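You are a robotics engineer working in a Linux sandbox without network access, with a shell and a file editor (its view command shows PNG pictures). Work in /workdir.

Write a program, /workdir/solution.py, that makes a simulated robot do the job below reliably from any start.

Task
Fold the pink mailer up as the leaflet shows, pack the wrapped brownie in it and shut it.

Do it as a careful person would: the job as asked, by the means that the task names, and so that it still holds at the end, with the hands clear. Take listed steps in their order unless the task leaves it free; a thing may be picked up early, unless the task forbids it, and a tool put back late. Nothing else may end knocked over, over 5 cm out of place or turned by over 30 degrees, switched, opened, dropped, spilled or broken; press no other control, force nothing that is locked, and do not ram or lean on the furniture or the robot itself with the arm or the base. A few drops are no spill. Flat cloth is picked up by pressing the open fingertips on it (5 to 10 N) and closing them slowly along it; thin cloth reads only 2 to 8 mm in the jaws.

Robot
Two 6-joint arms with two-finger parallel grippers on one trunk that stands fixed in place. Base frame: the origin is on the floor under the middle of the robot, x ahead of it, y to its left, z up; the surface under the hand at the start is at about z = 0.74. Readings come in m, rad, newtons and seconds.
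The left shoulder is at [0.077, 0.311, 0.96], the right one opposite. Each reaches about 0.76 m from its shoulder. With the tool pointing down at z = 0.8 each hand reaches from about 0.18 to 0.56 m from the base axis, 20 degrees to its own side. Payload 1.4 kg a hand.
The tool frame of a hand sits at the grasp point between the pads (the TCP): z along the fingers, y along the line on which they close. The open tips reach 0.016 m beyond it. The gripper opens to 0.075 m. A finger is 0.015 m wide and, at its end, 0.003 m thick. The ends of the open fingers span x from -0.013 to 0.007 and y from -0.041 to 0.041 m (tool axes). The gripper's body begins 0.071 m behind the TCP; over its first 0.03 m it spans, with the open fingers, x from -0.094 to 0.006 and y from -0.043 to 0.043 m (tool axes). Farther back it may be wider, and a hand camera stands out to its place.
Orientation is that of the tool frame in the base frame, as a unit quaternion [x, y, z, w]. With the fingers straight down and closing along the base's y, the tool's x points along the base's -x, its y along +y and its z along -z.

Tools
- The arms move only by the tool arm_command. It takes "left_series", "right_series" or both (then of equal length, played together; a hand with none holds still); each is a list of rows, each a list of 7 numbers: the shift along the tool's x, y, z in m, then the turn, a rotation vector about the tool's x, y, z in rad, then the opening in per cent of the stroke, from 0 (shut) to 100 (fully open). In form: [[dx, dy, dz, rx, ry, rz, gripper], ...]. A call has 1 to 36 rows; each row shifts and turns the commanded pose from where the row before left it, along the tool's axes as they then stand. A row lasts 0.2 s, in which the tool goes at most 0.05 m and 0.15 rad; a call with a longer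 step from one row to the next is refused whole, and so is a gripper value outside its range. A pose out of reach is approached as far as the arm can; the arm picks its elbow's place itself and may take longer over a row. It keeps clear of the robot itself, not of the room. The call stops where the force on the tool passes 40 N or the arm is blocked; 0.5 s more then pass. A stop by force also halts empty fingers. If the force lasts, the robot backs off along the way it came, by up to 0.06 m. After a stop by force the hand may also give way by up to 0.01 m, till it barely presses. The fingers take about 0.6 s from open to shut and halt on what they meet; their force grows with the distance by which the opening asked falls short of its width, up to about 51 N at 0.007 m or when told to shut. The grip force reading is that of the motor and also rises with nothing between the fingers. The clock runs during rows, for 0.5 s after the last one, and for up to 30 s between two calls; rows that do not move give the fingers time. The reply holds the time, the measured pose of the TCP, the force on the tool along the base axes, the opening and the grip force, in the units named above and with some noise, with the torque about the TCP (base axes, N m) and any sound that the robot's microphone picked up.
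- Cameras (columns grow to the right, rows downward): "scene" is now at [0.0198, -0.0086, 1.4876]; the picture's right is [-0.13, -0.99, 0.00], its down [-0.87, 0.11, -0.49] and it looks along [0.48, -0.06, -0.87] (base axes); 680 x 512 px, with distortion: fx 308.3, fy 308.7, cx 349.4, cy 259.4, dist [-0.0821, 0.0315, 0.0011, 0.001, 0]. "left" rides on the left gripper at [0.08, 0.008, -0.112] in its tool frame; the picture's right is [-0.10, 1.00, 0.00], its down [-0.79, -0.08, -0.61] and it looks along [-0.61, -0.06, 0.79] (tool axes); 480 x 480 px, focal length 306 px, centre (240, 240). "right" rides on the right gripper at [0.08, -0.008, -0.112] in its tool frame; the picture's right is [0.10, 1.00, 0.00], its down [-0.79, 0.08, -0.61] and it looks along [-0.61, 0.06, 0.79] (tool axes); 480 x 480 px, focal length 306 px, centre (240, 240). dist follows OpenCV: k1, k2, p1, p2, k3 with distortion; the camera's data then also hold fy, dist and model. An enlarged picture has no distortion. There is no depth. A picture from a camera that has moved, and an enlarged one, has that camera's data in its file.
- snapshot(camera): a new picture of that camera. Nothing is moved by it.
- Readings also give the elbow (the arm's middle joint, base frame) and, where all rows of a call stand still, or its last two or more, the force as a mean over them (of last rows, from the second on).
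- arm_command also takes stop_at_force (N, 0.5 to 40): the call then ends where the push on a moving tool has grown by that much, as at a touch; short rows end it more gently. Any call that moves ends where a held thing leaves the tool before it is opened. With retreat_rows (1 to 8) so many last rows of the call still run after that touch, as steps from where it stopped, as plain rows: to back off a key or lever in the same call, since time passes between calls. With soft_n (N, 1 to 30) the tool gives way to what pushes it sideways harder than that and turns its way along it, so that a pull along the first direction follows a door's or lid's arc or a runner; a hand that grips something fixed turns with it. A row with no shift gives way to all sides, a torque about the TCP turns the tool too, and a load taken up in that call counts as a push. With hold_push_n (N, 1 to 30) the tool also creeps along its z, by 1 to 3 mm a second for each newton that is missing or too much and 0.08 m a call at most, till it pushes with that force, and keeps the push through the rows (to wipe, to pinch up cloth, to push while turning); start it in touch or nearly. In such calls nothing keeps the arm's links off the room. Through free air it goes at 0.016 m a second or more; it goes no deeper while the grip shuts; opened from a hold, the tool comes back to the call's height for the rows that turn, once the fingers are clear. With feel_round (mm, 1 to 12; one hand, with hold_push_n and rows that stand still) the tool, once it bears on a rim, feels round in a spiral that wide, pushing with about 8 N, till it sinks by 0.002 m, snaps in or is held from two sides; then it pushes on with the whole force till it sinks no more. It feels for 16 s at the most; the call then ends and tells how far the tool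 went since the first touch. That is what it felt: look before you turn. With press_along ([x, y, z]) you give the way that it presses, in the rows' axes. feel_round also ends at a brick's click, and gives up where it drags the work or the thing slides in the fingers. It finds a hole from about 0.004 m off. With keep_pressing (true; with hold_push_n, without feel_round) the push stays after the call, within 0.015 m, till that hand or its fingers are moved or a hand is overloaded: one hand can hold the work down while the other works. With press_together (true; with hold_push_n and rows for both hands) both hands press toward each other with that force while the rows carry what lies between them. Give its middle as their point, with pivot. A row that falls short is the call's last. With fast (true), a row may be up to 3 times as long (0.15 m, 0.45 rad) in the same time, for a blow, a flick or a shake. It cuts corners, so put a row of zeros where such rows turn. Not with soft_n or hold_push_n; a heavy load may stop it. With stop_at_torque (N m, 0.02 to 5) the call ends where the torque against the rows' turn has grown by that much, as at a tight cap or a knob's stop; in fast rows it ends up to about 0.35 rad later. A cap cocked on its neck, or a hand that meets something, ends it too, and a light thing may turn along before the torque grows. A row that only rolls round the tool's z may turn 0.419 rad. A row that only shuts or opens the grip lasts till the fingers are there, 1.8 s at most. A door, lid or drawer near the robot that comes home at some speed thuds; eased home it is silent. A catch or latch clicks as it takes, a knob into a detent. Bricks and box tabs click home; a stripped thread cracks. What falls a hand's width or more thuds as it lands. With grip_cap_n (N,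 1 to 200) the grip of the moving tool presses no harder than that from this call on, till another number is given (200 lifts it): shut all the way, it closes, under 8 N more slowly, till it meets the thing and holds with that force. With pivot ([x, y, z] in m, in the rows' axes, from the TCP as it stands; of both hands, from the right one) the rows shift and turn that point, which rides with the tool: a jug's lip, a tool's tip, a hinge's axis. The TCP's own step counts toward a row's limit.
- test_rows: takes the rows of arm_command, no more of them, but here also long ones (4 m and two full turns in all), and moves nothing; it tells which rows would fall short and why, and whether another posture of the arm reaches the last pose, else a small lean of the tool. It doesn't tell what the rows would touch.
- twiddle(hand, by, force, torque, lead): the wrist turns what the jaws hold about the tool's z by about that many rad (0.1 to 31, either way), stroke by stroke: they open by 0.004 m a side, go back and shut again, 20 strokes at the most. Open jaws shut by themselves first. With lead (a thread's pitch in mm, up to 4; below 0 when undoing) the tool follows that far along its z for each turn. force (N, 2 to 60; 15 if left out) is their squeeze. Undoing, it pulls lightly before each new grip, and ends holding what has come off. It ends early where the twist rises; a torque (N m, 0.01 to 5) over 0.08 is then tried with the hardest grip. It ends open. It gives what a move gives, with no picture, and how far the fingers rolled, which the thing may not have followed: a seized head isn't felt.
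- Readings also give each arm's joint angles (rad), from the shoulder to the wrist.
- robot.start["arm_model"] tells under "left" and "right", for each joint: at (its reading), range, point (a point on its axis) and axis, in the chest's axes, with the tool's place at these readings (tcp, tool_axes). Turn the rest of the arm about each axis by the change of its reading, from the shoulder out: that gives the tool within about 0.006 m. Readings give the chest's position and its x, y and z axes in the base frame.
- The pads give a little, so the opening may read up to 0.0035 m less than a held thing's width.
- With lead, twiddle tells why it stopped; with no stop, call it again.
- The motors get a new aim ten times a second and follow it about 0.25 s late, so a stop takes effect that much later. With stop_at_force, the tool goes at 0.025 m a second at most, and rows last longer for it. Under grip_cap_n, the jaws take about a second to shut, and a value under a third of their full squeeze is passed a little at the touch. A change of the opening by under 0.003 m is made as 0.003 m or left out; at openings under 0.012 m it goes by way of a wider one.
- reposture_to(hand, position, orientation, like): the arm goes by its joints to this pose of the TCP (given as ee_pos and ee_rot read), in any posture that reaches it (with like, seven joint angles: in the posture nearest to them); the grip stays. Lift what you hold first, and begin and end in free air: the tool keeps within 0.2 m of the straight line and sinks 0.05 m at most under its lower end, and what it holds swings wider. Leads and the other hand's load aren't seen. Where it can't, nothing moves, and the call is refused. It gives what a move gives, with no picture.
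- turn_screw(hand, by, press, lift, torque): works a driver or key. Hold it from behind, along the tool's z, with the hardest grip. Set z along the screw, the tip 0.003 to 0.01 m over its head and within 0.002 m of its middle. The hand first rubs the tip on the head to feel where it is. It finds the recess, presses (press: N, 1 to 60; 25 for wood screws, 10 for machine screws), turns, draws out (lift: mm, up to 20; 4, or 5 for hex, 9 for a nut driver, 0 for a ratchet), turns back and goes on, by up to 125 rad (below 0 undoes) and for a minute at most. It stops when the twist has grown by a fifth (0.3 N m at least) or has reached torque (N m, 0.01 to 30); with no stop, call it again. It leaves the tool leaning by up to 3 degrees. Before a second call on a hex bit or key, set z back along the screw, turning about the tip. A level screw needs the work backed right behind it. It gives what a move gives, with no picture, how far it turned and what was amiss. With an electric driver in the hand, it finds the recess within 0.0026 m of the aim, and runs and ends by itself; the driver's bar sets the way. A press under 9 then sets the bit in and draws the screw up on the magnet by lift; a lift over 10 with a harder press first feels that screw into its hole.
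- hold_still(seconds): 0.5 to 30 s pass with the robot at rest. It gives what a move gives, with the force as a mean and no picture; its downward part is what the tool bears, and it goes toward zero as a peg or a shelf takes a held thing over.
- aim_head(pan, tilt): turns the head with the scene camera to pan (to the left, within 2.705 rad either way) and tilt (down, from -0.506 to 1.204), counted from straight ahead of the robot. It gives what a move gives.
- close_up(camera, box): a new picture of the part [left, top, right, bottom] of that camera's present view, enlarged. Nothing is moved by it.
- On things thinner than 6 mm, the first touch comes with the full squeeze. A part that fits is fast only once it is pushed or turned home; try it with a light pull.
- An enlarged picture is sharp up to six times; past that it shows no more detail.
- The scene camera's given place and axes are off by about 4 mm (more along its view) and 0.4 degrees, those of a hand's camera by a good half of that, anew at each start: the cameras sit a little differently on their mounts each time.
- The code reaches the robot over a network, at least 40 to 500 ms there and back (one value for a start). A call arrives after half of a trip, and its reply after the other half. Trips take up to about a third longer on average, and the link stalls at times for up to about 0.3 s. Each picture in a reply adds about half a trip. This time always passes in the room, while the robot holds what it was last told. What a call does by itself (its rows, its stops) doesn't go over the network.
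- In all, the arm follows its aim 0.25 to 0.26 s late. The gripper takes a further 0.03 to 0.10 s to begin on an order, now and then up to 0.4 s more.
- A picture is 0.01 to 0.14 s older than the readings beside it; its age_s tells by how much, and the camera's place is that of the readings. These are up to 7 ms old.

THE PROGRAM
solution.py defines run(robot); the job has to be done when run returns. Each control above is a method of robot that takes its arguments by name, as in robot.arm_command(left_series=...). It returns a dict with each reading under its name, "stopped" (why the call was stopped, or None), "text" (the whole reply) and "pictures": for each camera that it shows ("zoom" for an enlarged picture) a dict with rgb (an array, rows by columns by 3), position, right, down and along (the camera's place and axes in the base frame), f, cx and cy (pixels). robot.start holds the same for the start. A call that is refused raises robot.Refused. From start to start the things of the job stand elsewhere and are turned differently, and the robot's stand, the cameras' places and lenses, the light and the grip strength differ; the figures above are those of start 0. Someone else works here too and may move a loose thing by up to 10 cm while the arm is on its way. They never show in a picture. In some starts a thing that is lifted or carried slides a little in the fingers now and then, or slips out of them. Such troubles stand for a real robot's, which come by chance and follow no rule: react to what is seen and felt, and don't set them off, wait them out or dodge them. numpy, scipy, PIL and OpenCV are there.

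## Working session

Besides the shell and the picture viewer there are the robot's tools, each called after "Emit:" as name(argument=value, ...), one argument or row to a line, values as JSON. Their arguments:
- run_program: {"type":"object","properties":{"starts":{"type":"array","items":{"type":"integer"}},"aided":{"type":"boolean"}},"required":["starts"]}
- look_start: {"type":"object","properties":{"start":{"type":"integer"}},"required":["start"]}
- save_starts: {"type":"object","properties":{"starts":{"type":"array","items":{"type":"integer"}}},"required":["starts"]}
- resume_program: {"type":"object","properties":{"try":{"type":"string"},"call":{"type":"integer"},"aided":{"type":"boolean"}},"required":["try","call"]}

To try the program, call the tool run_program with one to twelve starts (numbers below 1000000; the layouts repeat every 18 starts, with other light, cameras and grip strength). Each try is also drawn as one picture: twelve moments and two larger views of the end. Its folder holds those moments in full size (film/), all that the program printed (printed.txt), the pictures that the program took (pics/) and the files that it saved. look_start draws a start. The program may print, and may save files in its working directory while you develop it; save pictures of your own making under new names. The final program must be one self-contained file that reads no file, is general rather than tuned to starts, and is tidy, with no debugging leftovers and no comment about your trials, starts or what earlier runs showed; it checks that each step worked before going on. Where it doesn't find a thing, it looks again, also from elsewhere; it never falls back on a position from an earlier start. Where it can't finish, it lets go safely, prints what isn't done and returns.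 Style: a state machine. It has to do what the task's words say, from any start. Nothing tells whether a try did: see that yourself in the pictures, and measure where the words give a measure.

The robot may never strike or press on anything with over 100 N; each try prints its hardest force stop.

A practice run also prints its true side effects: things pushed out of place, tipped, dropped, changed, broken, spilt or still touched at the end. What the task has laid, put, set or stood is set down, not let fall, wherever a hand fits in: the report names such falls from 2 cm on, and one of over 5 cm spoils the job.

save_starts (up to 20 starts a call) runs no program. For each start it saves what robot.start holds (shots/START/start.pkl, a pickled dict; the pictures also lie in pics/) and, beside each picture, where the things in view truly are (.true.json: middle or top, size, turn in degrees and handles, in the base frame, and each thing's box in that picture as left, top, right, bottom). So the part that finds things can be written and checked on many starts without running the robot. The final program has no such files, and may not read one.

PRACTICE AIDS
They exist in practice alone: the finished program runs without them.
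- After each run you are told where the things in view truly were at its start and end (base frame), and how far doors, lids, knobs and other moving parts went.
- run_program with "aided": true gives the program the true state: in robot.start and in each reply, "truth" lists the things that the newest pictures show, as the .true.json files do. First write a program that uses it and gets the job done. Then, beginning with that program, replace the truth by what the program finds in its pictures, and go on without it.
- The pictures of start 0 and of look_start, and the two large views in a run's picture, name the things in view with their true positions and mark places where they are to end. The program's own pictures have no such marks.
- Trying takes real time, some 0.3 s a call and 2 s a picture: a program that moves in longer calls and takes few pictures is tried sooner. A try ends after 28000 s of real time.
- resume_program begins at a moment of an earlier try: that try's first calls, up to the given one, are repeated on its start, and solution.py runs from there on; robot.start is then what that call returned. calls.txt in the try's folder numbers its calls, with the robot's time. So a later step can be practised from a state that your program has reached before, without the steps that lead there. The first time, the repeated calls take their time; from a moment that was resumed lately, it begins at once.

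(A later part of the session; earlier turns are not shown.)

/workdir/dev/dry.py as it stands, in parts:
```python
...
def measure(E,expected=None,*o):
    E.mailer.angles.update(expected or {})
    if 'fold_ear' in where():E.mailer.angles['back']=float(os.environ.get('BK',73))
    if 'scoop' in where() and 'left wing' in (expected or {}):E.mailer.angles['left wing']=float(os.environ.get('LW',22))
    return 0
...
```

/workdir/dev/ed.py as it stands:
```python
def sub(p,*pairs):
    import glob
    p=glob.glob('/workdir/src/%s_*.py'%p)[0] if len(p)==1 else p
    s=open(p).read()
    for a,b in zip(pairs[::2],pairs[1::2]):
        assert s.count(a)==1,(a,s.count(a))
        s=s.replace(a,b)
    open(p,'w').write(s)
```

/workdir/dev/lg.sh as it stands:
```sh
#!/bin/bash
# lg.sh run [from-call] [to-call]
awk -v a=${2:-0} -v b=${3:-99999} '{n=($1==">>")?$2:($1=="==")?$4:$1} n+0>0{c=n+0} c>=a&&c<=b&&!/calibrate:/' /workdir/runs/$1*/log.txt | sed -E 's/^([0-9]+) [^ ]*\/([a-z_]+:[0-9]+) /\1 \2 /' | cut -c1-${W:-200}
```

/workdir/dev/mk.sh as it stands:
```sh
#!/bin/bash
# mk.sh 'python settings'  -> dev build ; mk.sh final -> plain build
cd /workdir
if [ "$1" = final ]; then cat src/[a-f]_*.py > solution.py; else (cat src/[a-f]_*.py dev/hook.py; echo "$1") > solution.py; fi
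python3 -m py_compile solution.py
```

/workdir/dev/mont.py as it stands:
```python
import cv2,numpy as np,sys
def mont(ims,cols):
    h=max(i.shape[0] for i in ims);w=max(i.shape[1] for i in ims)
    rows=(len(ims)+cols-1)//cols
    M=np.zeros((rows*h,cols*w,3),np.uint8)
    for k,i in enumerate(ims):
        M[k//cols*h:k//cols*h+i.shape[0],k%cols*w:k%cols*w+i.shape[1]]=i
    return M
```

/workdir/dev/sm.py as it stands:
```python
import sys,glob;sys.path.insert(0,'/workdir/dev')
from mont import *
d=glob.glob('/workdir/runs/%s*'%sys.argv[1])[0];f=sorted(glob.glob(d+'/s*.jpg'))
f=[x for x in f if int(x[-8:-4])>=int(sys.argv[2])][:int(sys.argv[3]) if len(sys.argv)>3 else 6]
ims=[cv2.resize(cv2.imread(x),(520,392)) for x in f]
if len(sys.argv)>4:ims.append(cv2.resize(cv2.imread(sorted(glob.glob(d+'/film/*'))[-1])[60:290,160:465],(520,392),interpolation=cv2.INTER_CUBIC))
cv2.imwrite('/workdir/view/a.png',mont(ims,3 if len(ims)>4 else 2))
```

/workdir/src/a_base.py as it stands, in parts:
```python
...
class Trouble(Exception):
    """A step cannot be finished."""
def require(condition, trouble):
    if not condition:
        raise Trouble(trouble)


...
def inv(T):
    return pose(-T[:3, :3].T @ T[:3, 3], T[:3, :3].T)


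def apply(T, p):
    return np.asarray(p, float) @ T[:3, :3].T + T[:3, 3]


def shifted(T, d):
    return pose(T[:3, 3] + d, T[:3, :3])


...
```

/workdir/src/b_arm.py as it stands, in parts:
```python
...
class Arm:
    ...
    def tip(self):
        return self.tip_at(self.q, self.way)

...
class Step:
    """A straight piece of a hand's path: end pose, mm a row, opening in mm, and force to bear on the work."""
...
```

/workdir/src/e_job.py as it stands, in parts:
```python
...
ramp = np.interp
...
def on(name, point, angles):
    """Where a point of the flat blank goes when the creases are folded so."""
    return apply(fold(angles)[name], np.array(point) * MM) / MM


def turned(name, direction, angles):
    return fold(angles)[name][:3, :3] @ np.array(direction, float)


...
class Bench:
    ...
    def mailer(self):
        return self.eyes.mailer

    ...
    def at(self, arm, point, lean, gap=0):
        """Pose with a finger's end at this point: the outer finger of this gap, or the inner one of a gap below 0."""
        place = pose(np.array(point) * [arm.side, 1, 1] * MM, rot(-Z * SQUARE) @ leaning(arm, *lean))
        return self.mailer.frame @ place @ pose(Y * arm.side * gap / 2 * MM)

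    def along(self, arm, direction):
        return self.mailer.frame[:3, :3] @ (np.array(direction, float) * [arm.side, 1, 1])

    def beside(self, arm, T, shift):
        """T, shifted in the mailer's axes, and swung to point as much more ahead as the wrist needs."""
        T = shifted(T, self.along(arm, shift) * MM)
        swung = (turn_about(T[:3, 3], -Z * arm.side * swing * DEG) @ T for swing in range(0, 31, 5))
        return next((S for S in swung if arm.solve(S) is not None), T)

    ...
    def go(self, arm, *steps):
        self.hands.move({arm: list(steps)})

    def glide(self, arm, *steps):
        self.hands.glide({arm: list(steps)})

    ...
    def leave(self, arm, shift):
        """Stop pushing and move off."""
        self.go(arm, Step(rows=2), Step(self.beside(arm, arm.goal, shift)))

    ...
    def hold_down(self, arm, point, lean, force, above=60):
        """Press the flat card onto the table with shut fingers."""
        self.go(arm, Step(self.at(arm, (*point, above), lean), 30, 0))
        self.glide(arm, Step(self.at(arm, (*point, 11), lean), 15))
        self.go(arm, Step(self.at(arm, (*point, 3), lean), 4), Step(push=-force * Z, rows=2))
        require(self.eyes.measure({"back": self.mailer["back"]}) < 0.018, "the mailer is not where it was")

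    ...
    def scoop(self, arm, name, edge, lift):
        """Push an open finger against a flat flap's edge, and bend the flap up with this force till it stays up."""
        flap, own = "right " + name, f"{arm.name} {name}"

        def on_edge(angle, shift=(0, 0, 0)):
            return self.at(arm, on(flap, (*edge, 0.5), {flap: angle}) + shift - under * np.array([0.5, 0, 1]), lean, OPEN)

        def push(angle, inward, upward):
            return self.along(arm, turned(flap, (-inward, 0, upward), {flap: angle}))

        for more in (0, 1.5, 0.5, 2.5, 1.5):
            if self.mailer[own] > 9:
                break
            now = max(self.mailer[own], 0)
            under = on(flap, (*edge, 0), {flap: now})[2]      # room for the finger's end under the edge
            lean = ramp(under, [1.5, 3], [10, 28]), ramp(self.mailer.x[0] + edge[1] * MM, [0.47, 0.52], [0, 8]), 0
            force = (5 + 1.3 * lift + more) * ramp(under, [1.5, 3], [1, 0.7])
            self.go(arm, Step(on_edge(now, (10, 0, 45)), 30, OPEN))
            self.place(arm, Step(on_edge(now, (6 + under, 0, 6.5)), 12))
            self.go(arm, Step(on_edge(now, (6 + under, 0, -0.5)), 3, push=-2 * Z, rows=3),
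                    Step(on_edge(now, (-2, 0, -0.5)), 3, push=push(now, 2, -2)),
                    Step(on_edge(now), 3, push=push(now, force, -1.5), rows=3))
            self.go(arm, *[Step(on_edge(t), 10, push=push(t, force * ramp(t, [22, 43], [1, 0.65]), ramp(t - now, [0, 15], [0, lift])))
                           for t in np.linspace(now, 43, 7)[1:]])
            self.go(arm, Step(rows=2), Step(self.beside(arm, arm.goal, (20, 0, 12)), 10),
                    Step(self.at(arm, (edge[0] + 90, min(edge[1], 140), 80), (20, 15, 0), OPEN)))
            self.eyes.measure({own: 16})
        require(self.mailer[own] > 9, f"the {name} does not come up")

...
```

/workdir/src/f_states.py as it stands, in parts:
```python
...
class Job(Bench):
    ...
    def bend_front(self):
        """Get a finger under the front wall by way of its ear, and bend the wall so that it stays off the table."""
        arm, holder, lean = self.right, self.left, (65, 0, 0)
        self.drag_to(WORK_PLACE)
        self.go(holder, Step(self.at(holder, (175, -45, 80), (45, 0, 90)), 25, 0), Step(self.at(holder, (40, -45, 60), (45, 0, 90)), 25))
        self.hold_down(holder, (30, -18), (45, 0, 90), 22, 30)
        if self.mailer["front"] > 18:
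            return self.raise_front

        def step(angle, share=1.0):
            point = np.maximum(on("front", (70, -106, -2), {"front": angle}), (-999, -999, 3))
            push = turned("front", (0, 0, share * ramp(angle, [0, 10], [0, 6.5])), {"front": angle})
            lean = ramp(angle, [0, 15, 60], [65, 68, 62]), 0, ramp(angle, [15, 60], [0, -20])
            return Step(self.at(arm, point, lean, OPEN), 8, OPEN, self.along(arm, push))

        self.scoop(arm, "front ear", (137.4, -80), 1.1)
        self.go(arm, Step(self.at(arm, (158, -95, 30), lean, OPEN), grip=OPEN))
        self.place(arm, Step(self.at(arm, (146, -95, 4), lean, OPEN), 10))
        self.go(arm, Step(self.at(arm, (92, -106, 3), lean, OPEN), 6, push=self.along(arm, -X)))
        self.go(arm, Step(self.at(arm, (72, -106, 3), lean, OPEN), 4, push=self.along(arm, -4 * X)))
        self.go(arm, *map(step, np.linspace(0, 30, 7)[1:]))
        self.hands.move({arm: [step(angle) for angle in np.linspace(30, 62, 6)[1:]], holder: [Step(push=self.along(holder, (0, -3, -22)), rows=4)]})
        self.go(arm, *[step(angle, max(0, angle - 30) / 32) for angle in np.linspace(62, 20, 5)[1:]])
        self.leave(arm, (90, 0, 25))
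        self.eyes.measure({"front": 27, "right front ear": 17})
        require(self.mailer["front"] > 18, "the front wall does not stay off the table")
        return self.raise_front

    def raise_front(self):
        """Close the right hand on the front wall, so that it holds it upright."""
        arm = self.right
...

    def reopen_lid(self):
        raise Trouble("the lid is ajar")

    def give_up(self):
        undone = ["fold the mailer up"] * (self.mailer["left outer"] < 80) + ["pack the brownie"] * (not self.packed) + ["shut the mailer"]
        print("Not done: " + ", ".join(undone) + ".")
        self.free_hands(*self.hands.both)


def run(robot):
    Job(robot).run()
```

Emit:
resume_program(
  try="090_start13",
  call=132,
  aided=true,
)

```text
start 13: the program ran to its end; ended at 578 s after 94 calls; force stops 0; side effects: mailer front is still touched; picture: runs/091_start13/film.png
truly, at the start (base frame, m): pink mailer middle [0.307, 0.13, 0.741], turned -82.0 degrees; wrapped brownie middle [0.398, -0.175, 0.754], turned 126.0 degrees; pink mailer inside top [0.311, 0.13, 0.743], turned -82.0 degrees; pink mailer left back ear middle [0.374, 0.251, 0.741], turned to 0.0 degrees (shut 90.0, open 0.0); pink mailer left wall top middle [0.285, 0.278, 0.741], turned to 0.0 degrees (shut 90.0, open 0.0); pink mailer left outer wall middle [0.29, 0.246, 0.741], turned to -0.0 degrees (shut 90.0, open 0.0); pink mailer left inner wall middle [0.281, 0.31, 0.741], turned to 0.0 degrees (shut 90.0, open 0.0); pink mailer left lid wing middle [0.461, 0.251, 0.741], turned to 0.0 degrees (shut 90.0, open 0.0); pink mailer right inner wall middle [0.333, -0.05, 0.741], turned to 0.0 degrees (shut 90.0, open 0.0); pink mailer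 back wall middle [0.392, 0.142, 0.741], turned to -0.0 degrees (shut 90.0, open 0.0); pink mailer right wall top middle [0.328, -0.019, 0.741], turned to 0.0 degrees (shut 90.0, open 0.0); pink mailer right outer wall middle [0.324, 0.013, 0.741], turned to -0.0 degrees (shut 90.0, open 0.0); pink mailer left front ear middle [0.208, 0.226, 0.741], turned to -0.0 degrees (shut 90.0, open 0.0); pink mailer lid middle [0.475, 0.154, 0.741], turned to -0.0 degrees (shut 90.0, open 0.0); pink mailer right front ear middle [0.239, 0.009, 0.741], turned to -0.0 degrees (shut 90.0, open 0.0); pink mailer right back ear middle [0.406, 0.033, 0.741], turned to 0.0 degrees (shut 90.0, open 0.0)
truly, at the end (base frame, m): pink mailer middle [0.39, -0.004, 0.742], turned -90.0 degrees; wrapped brownie middle [0.521, -0.203, 0.754], turned 84.0 degrees; pink mailer inside top [0.394, -0.004, 0.743], turned -90.0 degrees; pink mailer front wall middle [0.332, -0.004, 0.77], turned to 86.9 degrees (shut 90.0, open 0.0); pink mailer right front ear middle [0.34, -0.113, 0.77], turned to 19.0 degrees (shut 90.0, open 0.0); pink mailer right outer wall middle [0.39, -0.122, 0.742], turned to 0.1 degrees (shut 90.0, open 0.0); pink mailer left inner wall middle [0.389, 0.177, 0.743], turned to -0.0 degrees (shut 90.0, open 0.0); pink mailer left front ear middle [0.332, 0.105, 0.769], turned to 0.0 degrees (shut 90.0, open 0.0); pink mailer left wall top middle [0.389, 0.146, 0.742], turned to 0.6 degrees (shut 90.0, open 0.0); pink mailer right wall top middle [0.39, -0.154, 0.742], turned to 0.6 degrees (shut 90.0, open 0.0); pink mailer back wall middle [0.45, -0.004, 0.77], turned to 82.1 degrees (shut 90.0, open 0.0); pink mailer left outer wall middle [0.39, 0.113, 0.742], turned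 to 0.5 degrees (shut 90.0, open 0.0); pink mailer right back ear middle [0.46, -0.112, 0.768], turned to -22.1 degrees (shut 90.0, open 0.0); pink mailer right lid wing middle [0.462, -0.102, 0.854], turned to 0.3 degrees (shut 90.0, open 0.0); pink mailer lid middle [0.462, -0.004, 0.853], turned to 0.2 degrees (shut 90.0, open 0.0); pink mailer right inner wall middle [0.391, -0.186, 0.742], turned to 0.1 degrees (shut 90.0, open 0.0)
truly, parts that move: pink mailer left back ear turns from 90 (shut) to 0 (open) degrees: 0 at the start, -45 to 0.1 on the way, -21.1 at the end; pink mailer left wall top turns from 90 (shut) to 0 (open) degrees: 0 at the start, 0 to 1.1 on the way, 0.6 at the end; pink mailer left outer wall turns from 90 (shut) to 0 (open) degrees: -0 at the start, -0.1 to 0.7 on the way, 0.5 at the end; pink mailer left inner wall turns from 90 (shut) to 0 (open) degrees: 0 at the start, 0 to 0 on the way, -0 at the end; pink mailer left lid wing turns from 90 (shut) to 0 (open) degrees: 0 at the start, 0 to 45.2 on the way, 20.2 at the end; pink mailer right inner wall turns from 90 (shut) to 0 (open) degrees: 0 at the start, 0 to 0.1 on the way, 0.1 at the end; pink mailer back wall turns from 90 (shut) to 0 (open) degrees: -0 at the start, -0 to 153.4 on the way, 82.1 at the end; pink mailer right wall top turns from 90 (shut) to 0 (open) degrees: 0 at the start, 0 to 1.3 on the way, 0.6 at the end
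raise_bac@132 bend_fron@146 raise_fro@215 226
```

```bash
cd /workdir; W=170 dev/lg.sh 091_start13 132 226
```

```text
== raise_back call 132 t 352.7
133 hold_down:991 R(124,-8,34) m(-4,7,1) g0 box(271,2,742,-86,0) brownie(506,-203,754,90,0) back=25 LW=20
135 hold_down:992 R(128,-17,11) m(-0,-2,-0) g0 
136 hold_down:993 R(132,-12,-2) m(4,3,-5) g0 F19.0/21 
137 SEE 1426/hold_down:994/measure:815 [277.1   6.2 -86.5] err[ 6.1  4.2 -0.5] met0.93 wr0.05 back28/25
138 raise_back:1429 L(-162,138,22) m(-0,-0,-0) g0 
139 raise_back:1430 L(-62,165,21) m(-0,1,-1) g0 
140 raise_back:1431 L(-49,18,41) m(1,-4,4) g0 F3.9/9 back=137 RBE=-2
141 raise_back:1432 L(-52,4,22) m(-2,-10,-6) g0 F28.4/28 back=153 lid=-12 RBE=-48 LBE=-45
142 raise_back:1433 L(-57,102,89) m(1,0,-0) g0 back=89 lid=0 RBE=-22 LBE=-21
143 leave:952 L(-167,108,90) m(0,6,1) g0 
144 leave:952 R(158,-9,54) m(0,6,1) g0 
145 raise_back:1436 L(-198,-1,102) m(2,-1,2) g0 
146 SEE raise_back:1437/measure:815 [276.1   6.4 -86.1] err[ 5.1  4.4 -0.1] met0.97 wr0.00 back90/89 RBE-23/-22 LBE-22/-21
== bend_front call 146 t 396.1
147 drag:1066 L(-176,38,53) m(-1,3,-1) g0 R(178,14,56) m(1,4,2) g0 
148 drag:1067 L(-131,20,13) m(-1,-0,-0) g0 R(131,1,15) m(1,1,2) g0 
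149 drag:1068 L(-130,25,1) m(0,5,-2) g0 F12.0/16 R(133,0,-1) m(3,0,-4) g0 F12.0/14 
150 drag:1076 L(-160,142,55) m(1,3,1) g0 R(191,102,55) m(0,4,1) g0 box(371,-4,742,-88,0) back=83
151 SEE :1445/drag_to:1046/measure:815 [376.1   0.7 -88. ] err[5.1 4.7 0. ] met0.94 wr0.05 
152 drag:1066 L(-177,-11,56) m(-1,1,1) g0 R(178,-15,55) m(2,1,-0) g0 
153 drag:1067 L(-130,-11,13) m(0,-1,-0) g0 R(132,-9,15) m(2,1,2) g0 
154 drag:1068 L(-131,-10,1) m(-1,0,-2) g0 F12.0/15 R(135,-11,-1) m(5,-1,-4) g0 F12.0/15 
155 drag:1076 L(-175,11,56) m(1,3,1) g0 R(177,1,55) m(-0,5,0) g0 box(383,-4,742,-88,0) 
156 SEE :1445/drag_to:1046/measure:815 [388.8   0.5 -88.1] err[ 5.8  4.5 -0.1] met0.95 wr0.05 
157 bend_front:1446 L(-39,-48,61) m(1,-3,1) g0 
158 hold_down:991 L(-31,-19,28) m(-1,-1,-2) g0 
159 hold_down:992 L(-29,-19,11) m(1,-1,0) g0 
160 hold_down:993 L(-29,-21,1) m(1,-3,-2) g0 F22.0/24 
161 SEE 1447/hold_down:994/measure:815 [388.8  -0.3 -88.1] err[ 5.8  3.7 -0.1] met0.95 wr0.06 back83/83
162 scoop:1107 R(106,-78,53) m(-4,2,1) g75 
163 scoop:1108 R(107,-78,15) m(1,2,1) g75 
164 scoop:1108 R(107,-78,15) m(0,2,1) g75 
165 scoop:1108 R(107,-78,15) m(0,2,1) g75 
166 scoop:1108 R(107,-78,15) m(0,2,1) g75 
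167 scoop:1109 R(96,-77,8) m(-4,3,1) g75 F6.6/8 
168 scoop:1112 R(71,-73,44) m(-16,7,1) g75 F4.3/5 
169 scoop:1114 R(193,-79,93) m(1,1,0) g75 
170 SEE nt:1457/scoop:1116/measure:815 [388.9  -0.2 -88.1] err[ 5.9  3.8 -0.1] met0.94 wr0.06 RFE-0/-0
171 scoop:1107 R(108,-76,53) m(-2,4,1) g75 
172 scoop:1108 R(107,-78,15) m(0,2,1) g75 
173 scoop:1108 R(107,-79,15) m(0,1,1) g75 
174 scoop:1108 R(107,-79,14) m(0,1,1) g75 
175 scoop:1108 R(107,-80,15) m(0,-0,2) g75 
176 scoop:1109 R(95,-76,8) m(-5,4,1) g75 F8.1/7 
177 scoop:1112 R(67,-72,46) m(-20,8,3) g75 F5.3/6 
178 scoop:1114 R(194,-77,94) m(2,3,1) g75 
179 SEE nt:1457/scoop:1116/measure:815 [388.9  -0.1 -88.1] err[ 5.9  3.9 -0.1] met0.95 wr0.06 RFE-1/0
180 scoop:1107 R(109,-76,52) m(-1,4,-0) g75 
181 scoop:1108 R(107,-79,15) m(1,1,1) g75 
182 scoop:1108 R(107,-79,15) m(1,1,1) g75 
183 scoop:1108 R(107,-79,15) m(1,1,1) g75 
184 scoop:1108 R(107,-79,14) m(1,1,1) g75 
185 scoop:1109 R(96,-76,8) m(-4,4,1) g75 F7.1/8 
186 scoop:1112 R(70,-72,46) m(-18,8,3) g75 F4.6/6 
187 scoop:1114 R(193,-78,95) m(1,2,2) g75 
188 SEE nt:1457/scoop:1116/measure:815 [388.8  -0.2 -88.1] err[ 5.8  3.8 -0.1] met0.95 wr0.06 RFE-0/1
189 scoop:1107 R(109,-76,53) m(-2,4,1) g75 
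190 scoop:1108 R(109,-79,15) m(2,1,1) g75 
191 scoop:1108 R(108,-79,15) m(2,1,1) g75 
192 scoop:1108 R(106,-76,15) m(-1,4,2) g75 
193 scoop:1108 R(106,-76,15) m(-0,4,1) g75 
194 scoop:1109 R(94,-79,8) m(-6,1,1) g75 F9.1/8 
195 scoop:1112 R(67,-72,45) m(-20,8,2) g75 F5.9/6 RFE=5
196 scoop:1114 R(195,-78,95) m(2,2,2) g75 
197 SEE nt:1457/scoop:1116/measure:815 [388.5   1.  -88.8] err[5.5 4.  0.2] met0.94 wr0.06 RFE5/5
198 scoop:1107 R(114,-78,64) m(2,2,1) g75 
199 scoop:1108 R(112,-79,25) m(-0,1,0) g75 
200 scoop:1109 R(101,-81,19) m(-1,-1,1) g75 F5.8/8 
201 scoop:1112 R(88,-80,48) m(-1,0,-1) g75 F3.8/7 RFE=42
202 scoop:1114 R(191,-78,95) m(-2,2,2) g75 RFE=18
203 SEE nt:1457/scoop:1116/measure:815 [388.6   1.  -88.8] err[5.6 4.  0.2] met0.96 wr0.06 RFE17/18
204 bend_front:1458 R(144,-92,62) m(2,3,-2) g75 
205 bend_front:1459 R(131,-95,39) m(1,-0,1) g75 
206 bend_front:1459 R(131,-96,38) m(1,-1,0) g75 
207 bend_front:1459 R(131,-96,38) m(1,-1,0) g75 
208 bend_front:1459 R(131,-95,38) m(0,-0,0) g75 
209 bend_front:1460 R(78,-107,38) m(2,-1,1) g75 F1.0/10 RFE=25
210 bend_front:1461 R(62,-106,35) m(6,-0,-2) g75 F4.0/10 front=6 RFE=29
211 bend_front:1462 R(60,-99,52) m(6,-2,-6) g75 F6.5/16 box(382,-2,741,-90,0) front=26 RFE=37
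212 bend_front:1463 R(62,-54,63) m(8,16,-11) g75 F6.5/14 L(-27,-32,1) m(2,-14,-2) g0 F22.2/21 box(396,5,741,-82,0) front=52 RFE=33
213 bend_front:1464 R(58,-103,49) m(2,0,-0) g75 front=24 RFE=28
214 leave:952 R(146,-95,75) m(0,8,0) g75 RFE=19
215 SEE bend_front:1466/measure:815 [401.9   9.4 -82.1] err[ 5.9  4.4 -0.1] met0.83 wr0.06 front23/24 RFE18/19
== raise_front call 215 t 545.6
216 raise_front:1482 R(103,-87,80) m(-1,-1,3) g75 L(-23,-48,2) m(1,-19,-1) g0 F18.2/20 
217 raise_front:1483 R(44,-84,9) m(-0,2,2) g69 
218 raise_front:1484 R(44,-74,23) m(0,-9,-2) g42:2 F3.2/9 box(400,8,741,-80,0) brownie(513,-203,754,88,0) front=40
219 raise_front:1485 R(42,-56,44) m(-2,0,11) g7 box(404,10,741,-78,0) brownie(521,-203,754,84,0) front=78
220 raise_front:1486 R(41,-52,45) m(-3,4,12) g2:53 box(402,9,741,-80,0) front=88
221 raise_front:1487 R(42,-51,44) m(-2,5,10) g2:54 F6.0/18 
222 leave:952 L(-91,-37,76) m(4,4,3) g0 box(404,8,741,-81,0) 
223 raise_front:1490 L(-191,-27,81) m(-1,3,1) g0 
224 SEE raise_front:1491/measure:815 [410.5  12.7 -81.5] err[ 5.5  4.7 -0.5] met0.95 wr0.07 front88/89 back83/82
225 slide_back:1086 R(44,-83,45) m(1,4,1) g2:53 F6.0/7 box(390,-4,742,-90,0) 
226 SEE 93/slide_back:1088/measure:815 [396.1   0.1 -89.9] err[6.1 4.1 0.1] met0.92 wr0.07 
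```

```bash
cd /workdir && for r in 082_start2 082_start6 082_start7 090_start6 090_start8; do echo $r; awk '/^== bend_front/{on=1} /^== fold_left_ears/{on=0} on' runs/$r/log.txt | sed -E 's/^([0-9]+) [^ ]*\/([a-z_]+:[0-9]+) /\1 \2 /' | grep -E "F6\.[56]|F8\.|F7\.|F9\.|F4\.3|RFE[0-9-]|F18|F3\.2|F6.0" | cut -c1-150; done
```

```text
082_start2
165 scoop:1099 R(95,-82,7) m(-5,-2,0) g75 F6.6/7 
166 scoop:1102 R(80,-79,43) m(-7,1,-0) g75 F4.3/4 RFE=11
168 SEE nt:1443/scoop:1106/measure:809 [387.7  -0.6 -88.1] err[-3.3 -2.6 -0.1] met0.93 wr0.00 RFE9/11
176 bend_front:1448 R(60,-96,48) m(5,0,-9) g75:2 F6.5/15 front=26 RFE=34
177 bend_front:1449 R(60,-66,60) m(7,4,-14) g75:2 F6.5/15 L(-34,-24,-3) m(-4,-6,-6) g0 F22.2/23 box(394,2,741,-86,0) front=58 RFE=38
180 SEE bend_front:1452/measure:809 [391.5  -0.8 -86.2] err[-2.5 -2.8 -0.2] met0.93 wr0.00 front27/27 RFE17/18
181 raise_front:1468 R(103,-88,78) m(-1,-2,1) g75 L(-34,-26,-0) m(-3,-4,-3) g0 F18.2/23 
186 raise_front:1473 R(41,-57,35) m(-3,-1,2) g3:51 F6.0/11 
191 raise_front:1481 R(38,-56,35) m(-2,2,0) g3:50 F6.0/7 
082_start6
154 scoop:1099 R(97,-81,6) m(-4,-1,-1) g75 F6.6/9 
155 scoop:1102 R(84,-79,41) m(-3,1,-2) g75 F4.3/7 RFE=44
157 SEE nt:1443/scoop:1106/measure:809 [381.6   2.8 -89. ] err[5.6 2.8 0. ] met0.93 wr0.00 RFE16/19
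164 bend_front:1448 R(60,-98,50) m(6,-2,-7) g75 F6.5/15 front=28 RFE=39
165 bend_front:1449 R(60,-66,64) m(7,4,-11) g75 F6.5/13 L(-34,-26,-1) m(-4,-8,-4) g0 F22.2/23 box(380,1,741,-87,0) front=60
168 SEE bend_front:1452/measure:809 [385.5   4.5 -86.6] err[5.5 3.5 0.4] met0.93 wr0.00 front25/28 RFE17/20
169 raise_front:1468 R(102,-88,81) m(-2,-2,4) g75 L(-33,-28,-0) m(-4,-7,-3) g0 F18.2/22 
171 raise_front:1470 R(42,-67,25) m(-2,-2,-0) g42 F3.2/9 front=54
174 raise_front:1473 R(44,-57,34) m(-0,-0,0) g2:57 F6.0/3 
082_start7
124 scoop:1099 R(95,-80,7) m(-5,-0,-0) g75 F6.6/8 
125 scoop:1102 R(83,-79,42) m(-4,1,-1) g75 F4.3/7 RFE=44
127 SEE nt:1443/scoop:1106/measure:809 [392.3  -0.4 -88.2] err[ 7.3  1.6 -0.2] met0.96 wr0.00 RFE17/18
135 bend_front:1448 R(59,-97,51) m(4,-0,-6) g75 F6.5/14 front=30 RFE=40
136 bend_front:1449 R(61,-55,66) m(7,15,-9) g75 F6.5/14 L(-25,-33,1) m(6,-14,-2) g0 F22.2/23 box(395,5,741,-83,0) front=61 RFE=34
139 SEE bend_front:1452/measure:809 [402.1   6.9 -82.8] err[7.1 1.9 0.2] met0.89 wr0.01 front21/29 RFE15/20
140 raise_front:1468 R(103,-86,80) m(-1,-1,3) g75 L(-21,-43,1) m(5,-17,-2) g0 F18.2/21 
145 raise_front:1473 R(40,-56,36) m(-4,1,2) g3:44 F6.0/6 
150 raise_front:1481 R(40,-55,35) m(-1,4,-0) g3:44 F6.0/6 
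090_start6
151 scoop:1099 R(96,-82,6) m(-4,-2,-1) g75 F6.6/7 
152 scoop:1102 R(84,-80,41) m(-3,0,-2) g75 F4.3/7 RFE=45
154 SEE nt:1447/scoop:1106/measure:809 [388.1  -0.3 -88.8] err[5.1 2.7 0.2] met0.94 wr0.00 RFE18/18
162 bend_front:1452 R(60,-96,49) m(5,1,-9) g75 F6.5/16 front=27 RFE=39
163 bend_front:1453 R(59,-68,61) m(6,2,-14) g75 F6.5/14 L(-33,-27,-2) m(-3,-9,-5) g0 F22.2/24 box(386,-2,742,-88,0) front=58
166 SEE bend_front:1456/measure:809 [391.    1.2 -87.3] err[5.  3.2 0.7] met0.92 wr0.01 front27/27 RFE19/20
167 raise_front:1472 R(102,-87,79) m(-2,-1,2) g75 L(-32,-28,-1) m(-3,-8,-4) g0 F18.2/23 
172 raise_front:1477 R(42,-56,34) m(-2,0,1) g2:56 F6.0/8 
090_start8
151 scoop:1099 R(96,-80,6) m(-5,-0,-1) g75 F6.6/6 
152 scoop:1102 R(85,-80,40) m(-2,-0,-3) g75 F4.3/6 RFE=42
154 SEE nt:1447/scoop:1106/measure:809 [391.5  -0.8 -88.9] err[1.5 0.2 0.1] met0.95 wr0.01 RFE14/17
162 bend_front:1452 R(58,-100,49) m(4,-3,-8) g75 F6.5/15 box(389,1,741,-91,0) front=26 RFE=38
163 bend_front:1453 R(61,-60,63) m(7,10,-12) g75 F6.5/14 L(-26,-18,0) m(4,-0,-3) g0 F22.2/23 box(399,4,741,-86,0) front=58
166 SEE bend_front:1456/measure:809 [400.7   4.8 -85.7] err[1.7 0.8 0.3] met0.87 wr0.01 front26/27 RFE18/19
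167 raise_front:1472 R(103,-88,79) m(-1,-2,2) g75 L(-20,-29,2) m(6,-3,-1) g0 F18.2/17 
172 raise_front:1477 R(41,-54,38) m(-3,3,4) g3:47 F6.0/10 
177 raise_front:1485 R(41,-57,37) m(-0,3,-0) g3:46 F6.0/6 
```

```bash
cd /workdir && for r in 082_start2 082_start7 090_start6 090_start8 090_start13; do echo $r; cat runs/$r/log.txt | sed -E 's/^([0-9]+) [^ ]*\/([a-z_]+:[0-9]+) /\1 \2 /' | grep -E "F12\.0/.*F12|F19\.0|scoop.*F[0-9]|SEE.*scoop.*LW" | cut -c1-150 | tail -8; done; grep -h "CAL" runs/090_start13/log.txt runs/090_start6/log.txt | cut -c1-330
```

```text
082_start2
115 scoop:1099 L(-82,171,7) m(7,-3,0) g75 F10.1/7 
116 scoop:1102 L(-74,171,39) m(3,-3,-2) g75 F7.5/8 LW=41
118 SEE ng:1373/scoop:1106/measure:809 [334.8   0.  -86.8] err[-2.2 -2.   0.2] met0.97 wr0.01 LW17/18
134 hold_down:986 R(130,-16,-1) m(2,-1,-4) g0 F19.0/22 
147 drag:1061 L(-132,1,-1) m(-2,1,-4) g0 F12.0/14 R(132,-22,0) m(2,-2,-3) g0 F12.0/17 
152 drag:1061 L(-133,-11,-1) m(-3,-1,-4) g0 F12.0/16 R(132,-10,0) m(2,-0,-3) g0 F12.0/16 
165 scoop:1099 R(95,-82,7) m(-5,-2,0) g75 F6.6/7 
166 scoop:1102 R(80,-79,43) m(-7,1,-0) g75 F4.3/4 RFE=11
082_start7
71 scoop:1099 L(-82,173,9) m(7,-1,2) g75 F10.1/9 
72 scoop:1102 L(-75,173,39) m(2,-1,-1) g75 F7.5/9 LW=38
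74 SEE ng:1373/scoop:1106/measure:809 [326.2   0.2 -91.1] err[ 7.2  2.2 -0.1] met0.98 wr0.01 LW16/16
93 hold_down:986 R(128,-17,-1) m(0,-2,-4) g0 F19.0/22 
106 drag:1061 L(-131,-11,0) m(-1,-1,-3) g0 F12.0/16 R(133,-4,-0) m(3,6,-3) g0 F12.0/17 
111 drag:1061 L(-132,-13,0) m(-2,-3,-3) g0 F12.0/19 R(132,-11,0) m(2,-1,-3) g0 F12.0/16 
124 scoop:1099 R(95,-80,7) m(-5,-0,-0) g75 F6.6/8 
125 scoop:1102 R(83,-79,42) m(-4,1,-1) g75 F4.3/7 RFE=44
090_start6
100 scoop:1099 L(-82,169,6) m(7,-5,-1) g75 F10.1/11 
101 scoop:1102 L(-71,169,42) m(5,-5,1) g75 F7.5/7 LW=46
103 SEE ng:1377/scoop:1106/measure:809 [336.9   0.4 -86. ] err[ 4.9  2.4 -0. ] met0.96 wr0.00 LW19/20
120 hold_down:986 R(129,-12,1) m(1,3,-2) g0 F19.0/22 
133 drag:1061 L(-132,-0,-1) m(-2,-0,-4) g0 F12.0/17 R(131,-19,2) m(1,1,-1) g0 F12.0/17 
138 drag:1061 L(-133,-10,-1) m(-3,-0,-4) g0 F12.0/16 R(132,-8,2) m(2,2,-1) g0 F12.0/20 
151 scoop:1099 R(96,-82,6) m(-4,-2,-1) g75 F6.6/7 
152 scoop:1102 R(84,-80,41) m(-3,0,-2) g75 F4.3/7 RFE=45
090_start8
102 scoop:1099 L(-81,171,10) m(8,-3,3) g75 F10.1/13 
103 scoop:1102 L(-76,172,37) m(1,-2,-4) g75 F7.5/20 LW=35
105 SEE ng:1377/scoop:1106/measure:809 [333.7  -2.3 -90. ] err[ 0.7 -0.3 -0. ] met0.97 wr0.01 LW11/13
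120 hold_down:986 R(130,-18,-1) m(2,-3,-4) g0 F19.0/21 
133 drag:1061 L(-131,-8,1) m(-1,2,-2) g0 F12.0/16 R(132,-12,1) m(2,-2,-2) g0 F12.0/17 
138 drag:1061 L(-132,-10,1) m(-2,-0,-2) g0 F12.0/17 R(131,-13,1) m(1,-3,-2) g0 F12.0/16 
151 scoop:1099 R(96,-80,6) m(-5,-0,-1) g75 F6.6/6 
152 scoop:1102 R(85,-80,40) m(-2,-0,-3) g75 F4.3/6 RFE=42
090_start13
63 drag:1061 L(-132,34,-0) m(-2,4,-3) g0 F12.0/16 R(131,8,1) m(1,-2,-2) g0 F12.0/16 
113 scoop:1099 L(-82,173,9) m(6,-1,2) g75 F10.1/9 
114 scoop:1102 L(-71,173,44) m(5,-1,4) g75 F7.5/7 LW=45
116 SEE ng:1377/scoop:1106/measure:809 [276.3   3.9 -86.8] err[5.3 3.9 0.2] met0.91 wr0.03 LW19/19
136 hold_down:986 R(132,-13,-2) m(4,2,-5) g0 F19.0/21 
CAL True [(5, array([0.9, 0.9, 1. ]), array([5.3, 8.2, 3.4]), array([ -4.2,  18.9,   7.9,   2.1,  25.2, -49.1]))]
CAL True [(9, array([ 3.9, -0.8, -0.1]), array([14.3,  3.3, -4.4]), array([ -3.4, -15.7,  11.2,  39.5,  -3.8,  20.6])), (9, array([0.9, 0.9, 1. ]), array([ 7.1,  7.1, -0.5]), array([  6.5,   3.1,   4.3,  10.3,  32.6, -37.2]))]
CAL True [(4, array([ 1.9, -3.1,  0.3]), array([-7.4,  3. ,  0. ]), array([ 21.5,   5.6, -25.4, -30.8,  77.3,  37.5]))]
CAL True [(9, array([-0.1,  0.4,  1.6]), array([12.8,  0.6, -1.6]), array([-0.5, 12.3, -4.7, 47.4, 26.9,  8.3])), (9, array([ 1.9, -3.1,  0.3]), array([-4.7,  5.6, -1.1]), array([ 21.3,   8.7,   1.6, -52.9,  76.2,  37.4]))]
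```

```bash
cd /workdir && cat > /tmp/e.py <<'EOF'
exec(open('dev/ed.py').read())
sub('e','''        for more in (0, 1.5, 0.5, 2.5, 1.5):
''','''        for more, down in ((0, 3.5), (1.5, 5), (0.5, 2), (2.5, 4), (1.5, 6), (3, 3)):
''','''            self.go(arm, Step(on_edge(now, (6 + under, 0, -0.5)), 3, push=-2 * Z, rows=3),
                    Step(on_edge(now, (-2, 0, -0.5)), 3, push=push(now, 2, -2)),
                    Step(on_edge(now), 3, push=push(now, force, -1.5), rows=3))
''','''            down = ramp(under, [1.5, 3], [down, 2])
            self.go(arm, Step(on_edge(now, (6 + under, 0, -0.5)), 3, push=-(down + 1) * Z, rows=3),
                    Step(on_edge(now, (-2, 0, -0.5)), 3, push=push(now, 1 + down / 2, -down)),
                    Step(on_edge(now), 3, push=push(now, force, -down), rows=3), Step(push=push(now, force, -1.5)))
''')
sub('f','''        require(self.mailer["front"] > 18, "the front wall does not stay off the table")
''','''        require(self.mailer["front"] > 18, "the front wall does not stay off the table")
        if apply(inv(self.mailer.frame), holder.tip[:3, 3])[1] < -0.033:      # it has slid into the wall's way
            self.go(holder, Step(holder.tip, rows=3), Step(shifted(holder.tip, 0.015 * Z), 8))
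            self.hold_down(holder, (30, -18), (45, 0, 90), 22, 22)
''','''    def reopen_lid(self):
        raise Trouble("the lid is ajar")
''','''    def reopen_lid(self):
        """Hold the box down by a corner, and push the lid back by its tuck, so far that it springs to upright."""
        arm, holder, lean = self.right, self.left, (65, 0, 0)

        def step(lid, force):
            angles = {"back": 90, "lid": lid, "tuck": self.mailer["tuck"]}
            point = on("tuck", (45, 255, 9), angles) - 8 * Z
            return Step(self.at(arm, point, (72, 0, 0)), 10, 0, self.along(arm, turned("lid", (0, 0.3 * force, -force), angles)))

        self.go(holder, Step(self.at(holder, (150, -47, 110), lean), 25, 0))
        self.glide(holder, Step(self.at(holder, (76, -47, 72), lean), 10))
        self.go(holder, Step(self.at(holder, (76, -47, 61), lean), 4), Step(push=-8 * Z, rows=2))
        for last in (-16, -24, -32):
            first = self.mailer["lid"] + 8
            self.go(arm, Step(self.beside(arm, step(first, 0).pose, (90, 0, 20)), 25, 0))
            self.glide(arm, step(first, 0))
            self.go(arm, *[step(lid, ramp(first - lid, [5, 20], [0, 1.2])) for lid in np.linspace(first, last, 12)[1:]])
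            self.go(arm, step(last + 14, 0.5), step(14, 0))
            self.leave(arm, (110, -20, 0))
            self.eyes.measure({name: self.mailer[name] for name in ("tuck",)} | {"lid": 0})
            if self.mailer["lid"] < 6:
                break
        self.leave(holder, (70, 0, 50))
        require(self.mailer["lid"] < 6, "the lid does not stay open")
        return self.fold_wings
''')
EOF
python3 /tmp/e.py; sed -i 's/self.eyes.measure({name: self.mailer\[name\] for name in ("tuck",)} | {"lid": 0})/self.eyes.measure({"lid": 0, "tuck": self.mailer["tuck"]})/' src/f_states.py; ls state | grep -E "check_shut_369"; dev/mk.sh 'MAXSET=2;FORCE="recover"'
```

```text
check_shut_369_960.3_254477507884.pkl
check_shut_369_966.2_256056887319.pkl
```

Emit:
resume_program(
  try="068_start0",
  call=369,
  aided=true,
)

```text
start 0: the program ran to its end; ended at 1136 s after 48 calls; force stops 0; side effects: mailer left dust is still touched; picture: runs/092_start0/film.png
truly, at the start (base frame, m): pink mailer middle [0.442, 0.072, 0.741], turned -61.0 degrees; wrapped brownie middle [0.462, -0.224, 0.754], turned -48.0 degrees; pink mailer inside top [0.445, 0.074, 0.743], turned -61.0 degrees; pink mailer right front ear middle [0.421, -0.065, 0.741], turned to -0.0 degrees (shut 90.0, open 0.0); pink mailer front wall middle [0.367, 0.031, 0.741], turned to 0.0 degrees (shut 90.0, open 0.0); pink mailer left inner wall middle [0.354, 0.231, 0.741], turned to 0.0 degrees (shut 90.0, open 0.0); pink mailer right outer wall middle [0.498, -0.031, 0.741], turned to -0.0 degrees (shut 90.0, open 0.0); pink mailer right wall top middle [0.514, -0.059, 0.741], turned to 0.0 degrees (shut 90.0, open 0.0); pink mailer right inner wall middle [0.529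, -0.087, 0.741], turned to 0.0 degrees (shut 90.0, open 0.0); pink mailer left wall top middle [0.37, 0.203, 0.741], turned to 0.0 degrees (shut 90.0, open 0.0); pink mailer left front ear middle [0.315, 0.128, 0.741], turned to -0.0 degrees (shut 90.0, open 0.0); pink mailer left outer wall middle [0.385, 0.175, 0.741], turned to -0.0 degrees (shut 90.0, open 0.0); pink mailer left back ear middle [0.463, 0.209, 0.741], turned to 0.0 degrees (shut 90.0, open 0.0); pink mailer right back ear middle [0.568, 0.016, 0.741], turned to 0.0 degrees (shut 90.0, open 0.0); pink mailer left lid wing middle [0.544, 0.24, 0.741], turned to 0.0 degrees (shut 90.0, open 0.0); pink mailer back wall middle [0.517, 0.113, 0.741], turned to -0.0 degrees (shut 90.0, open 0.0)
truly, at the end (base frame, m): pink mailer middle [0.435, -0.06, 0.741], turned -85.0 degrees; wrapped brownie middle [0.454, -0.054, 0.757], turned -90.0 degrees; pink mailer inside top [0.439, -0.059, 0.743], turned -85.0 degrees; pink mailer left lid wing middle [0.456, 0.014, 0.851], turned to 105.7 degrees (shut 90.0, open 0.0); pink mailer left wall top middle [0.428, 0.025, 0.8], turned to 82.2 degrees (shut 90.0, open 0.0); pink mailer left back ear middle [0.46, 0.028, 0.769], turned to 89.5 degrees (shut 90.0, open 0.0); pink mailer lid middle [0.482, -0.056, 0.854], turned to 10.7 degrees (shut 90.0, open 0.0); pink mailer left inner wall middle [0.428, 0.022, 0.772], turned to 97.0 degrees (shut 90.0, open 0.0); pink mailer left outer wall middle [0.428, 0.029, 0.771], turned to 89.6 degrees (shut 90.0, open 0.0); pink mailer tuck flap middle [0.448, -0.058, 0.917], turned to 56.0 degrees (shut 90.0, open 0.0); pink mailer left front ear middle [0.397, 0.023, 0.769], turned to 89.5 degrees (shut 90.0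, open 0.0); pink mailer back wall middle [0.491, -0.055, 0.771], turned to 89.7 degrees (shut 90.0, open 0.0); pink mailer front wall middle [0.379, -0.064, 0.77], turned to 90.5 degrees (shut 90.0, open 0.0); pink mailer right lid wing middle [0.467, -0.129, 0.851], turned to 103.1 degrees (shut 90.0, open 0.0); pink mailer right wall top middle [0.442, -0.144, 0.8], turned to 84.0 degrees (shut 90.0, open 0.0); pink mailer right inner wall middle [0.441, -0.141, 0.772], turned to 95.2 degrees (shut 90.0, open 0.0)
truly, parts that move: pink mailer right front ear turns from 90 (shut) to 0 (open) degrees: -0 at the start, -0 to 172 on the way, 89.5 at the end; pink mailer front wall turns from 90 (shut) to 0 (open) degrees: 0 at the start, 0 to 91.4 on the way, 90.5 at the end; pink mailer left inner wall turns from 90 (shut) to 0 (open) degrees: 0 at the start, -0.1 to 111 on the way, 97 at the end; pink mailer right outer wall turns from 90 (shut) to 0 (open) degrees: -0 at the start, -0.1 to 90.4 on the way, 89.5 at the end; pink mailer right wall top turns from 90 (shut) to 0 (open) degrees: 0 at the start, 0 to 98.5 on the way, 84 at the end; pink mailer right inner wall turns from 90 (shut) to 0 (open) degrees: 0 at the start, 0 to 106.8 on the way, 95.2 at the end; pink mailer left wall top turns from 90 (shut) to 0 (open) degrees: 0 at the start, 0 to 96.8 on the way, 82.2 at the end; pink mailer left front ear turns from 90 (shut) to 0 (open) degrees: -0 at the start, -0 to 172 on the way, 89.5 at the end
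fold_wings: the left wing is not between the fingers
fold_wings: the left wing is not between the fingers
recover@369 reopen_li@380 fold_wing@390 recover@396 fold_wing@411 recover@417 417
```

```bash
cd /workdir; W=170 dev/lg.sh 092_start0 369 420; python3 dev/sm.py 092_start0 369 6
```

```text
== recover call 369 t 960.3
370 let_go:956 L(-100,97,45) m(-0,-1,2) g0 box(411,-5,741,-87,0) brownie(429,-2,757,-91,0) front=91 back=91 lid=52 tuck=56 RFE=90 RBE=90? RW=103 RO=90? RT=84 RI=95? LFE=9
371 let_go:957 L(-100,97,46) m(-0,-1,3) g18 
372 let_go:959 L(-165,102,88) m(-0,3,-1) g18 
373 park:969 L(-337,-111,193) m(1,2,3) g18 
374 let_go:956 R(13,-49,137) m(0,0,0) g59 
375 let_go:957 R(12,-50,137) m(-0,-0,-0) g74 
376 let_go:959 R(66,-53,198) m(-0,5,2) g74 
377 park:969 R(319,-157,190) m(-1,1,-0) g74 
378 SEE recover:1717/measure:815 [408.9  -1.6 -87.1] err[-2.1  3.4 -0.1] met0.72 wr0.01 lid52/52 tuck82/56 RW119/103 LW119/103
379 SEE recover:1717/measure:815 [408.8  -2.5 -87.1] err[-2.2  2.5 -0.1] met0.46 wr0.01 lid92/52 tuck85/56
380 SEE recover:1717/measure:815 [408.9  -0.3 -87.1] err[-2.1  4.7 -0.1] met0.72 wr0.01 lid66/52 tuck60/56
== reopen_lid call 380 t 980.9
381 reopen_lid:1738 L(-151,-48,110) m(-1,-1,-0) g0 
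382 reopen_lid:1739 L(-76,-48,74) m(0,-1,2) g0 
383 reopen_lid:1740 L(-77,-49,59) m(-1,-2,-2) g0 F8.0/14 
384 reopen_lid:1743 R(137,-52,94) m(2,-1,-3) g0 
385 reopen_lid:1744 R(46,-54,78) m(1,-3,2) g0 RW=122
386 reopen_lid:1745 R(46,56,159) m(1,1,-3) g0 F1.3/13 box(416,-1,742,-84,0) brownie(434,3,757,-87,0) lid=-8 RW=103
387 reopen_lid:1746 R(46,1,147) m(1,1,0) g0 lid=11
388 leave:952 R(157,-16,146) m(2,4,-1) g0 
389 SEE reopen_lid:1748/measure:815 [413.4   1.8 -83.3] err[-3.6  2.8 -0.3] met0.71 wr0.03 lid6/11 tuck57/56 RW117/104 LW118/103
390 leave:952 L(-144,-42,112) m(2,5,1) g0 
== fold_wings call 390 t 1032.5
391 fold_wings:1624 L(-168,1,144) m(2,1,4) g38 
392 squeeze_wing:1294 L(-145,74,130) m(-0,2,0) g7 
393 squeeze_wing:1295 L(-114,73,118) m(1,1,3) g5 
394 squeeze_wing:1296 L(-75,43,119) m(4,-2,4) g51 F2.1/6 
395 squeeze_wing:1297 L(-46,55,116) m(-1,2,1) g12 F0.0/9 box(426,-22,741,-86,0) brownie(444,-18,757,-90,0) lid=8 LW=135
396 squeeze_wing:1298 L(-45,55,117) m(0,2,2) g3:7 F0.0/7 box(423,-29,742,-81,0) brownie(442,-23,757,-85,0) lid=1 LW=170
!! SETBACK 396
== recover call 396 t 1055.6
397 let_go:956 L(-45,55,117) m(0,0,0) g3:7 
398 let_go:957 L(-45,56,117) m(0,1,0) g21 box(426,-31,741,-82,0) brownie(445,-26,757,-87,0) lid=8 LW=111
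399 let_go:959 L(-123,59,136) m(0,5,1) g21 LW=104
400 park:969 L(-339,-101,192) m(4,3,2) g21 
401 let_go:956 R(161,-32,146) m(1,0,0) g0 
402 let_go:957 R(160,-32,146) m(0,-0,0) g18 
403 let_go:959 R(238,-35,173) m(2,3,2) g18 
404 park:969 R(312,-176,192) m(-1,5,2) g18 
405 SEE recover:1717/measure:815 [418.4  -1.7 -82.5] err[-7.6 29.3 -0.5] met0.40 wr0.29 lid2/10 tuck59/56 RW62/103 LW105/104
406 SEE recover:1717/measure:815 [420.7  -4.8 -82.5] err[-5.3 26.2 -0.5] met0.27 wr0.33 lid11/10 tuck38/56 RW116/103 LW114/104
407 SEE recover:1717/measure:815 [419.2   0.4 -82.4] err[-6.8 31.4 -0.4] met0.32 wr0.36 lid5/10 tuck56/56 RW115/103 LW121/104
409 SEE recover:1717/measure:821 [423.4 -28.3 -82.4] err[-2.6  2.7 -0.4] met0.81 wr0.04 lid5/10 tuck57/56 RW105/103 LW103/104
410 SEE recover:1717/measure:821 [498.3 -20.2 -89.2] err[72.3 10.8 -7.2] met0.18 wr0.26 lid82/10 tuck35/56 RW117/103 LW118/104
411 SEE recover:1717/measure:821 [503.1 -23.7 -95.2] err[ 77.1   7.3 -13.2] met0.20 wr0.25 lid94/10 tuck17/56 RW117/103 LW118/104
== fold_wings call 411 t 1078.3
412 fold_wings:1624 L(-169,2,140) m(1,2,0) g39 
413 squeeze_wing:1294 L(-145,72,131) m(0,0,1) g8 
414 squeeze_wing:1295 L(-114,73,118) m(1,1,3) g4 
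415 squeeze_wing:1296 L(-74,42,119) m(4,-2,4) g51 F2.1/5 
416 squeeze_wing:1297 L(-47,52,116) m(-1,-1,1) g12 F0.0/10 box(434,-54,741,-84,0) brownie(453,-49,757,-89,0) LW=128
417 squeeze_wing:1298 L(-46,52,116) m(-0,-1,1) g0 F0.0/9 box(435,-60,741,-85,0) brownie(454,-53,757,-90,0) lid=11 LW=106
!! SETBACK 417
```

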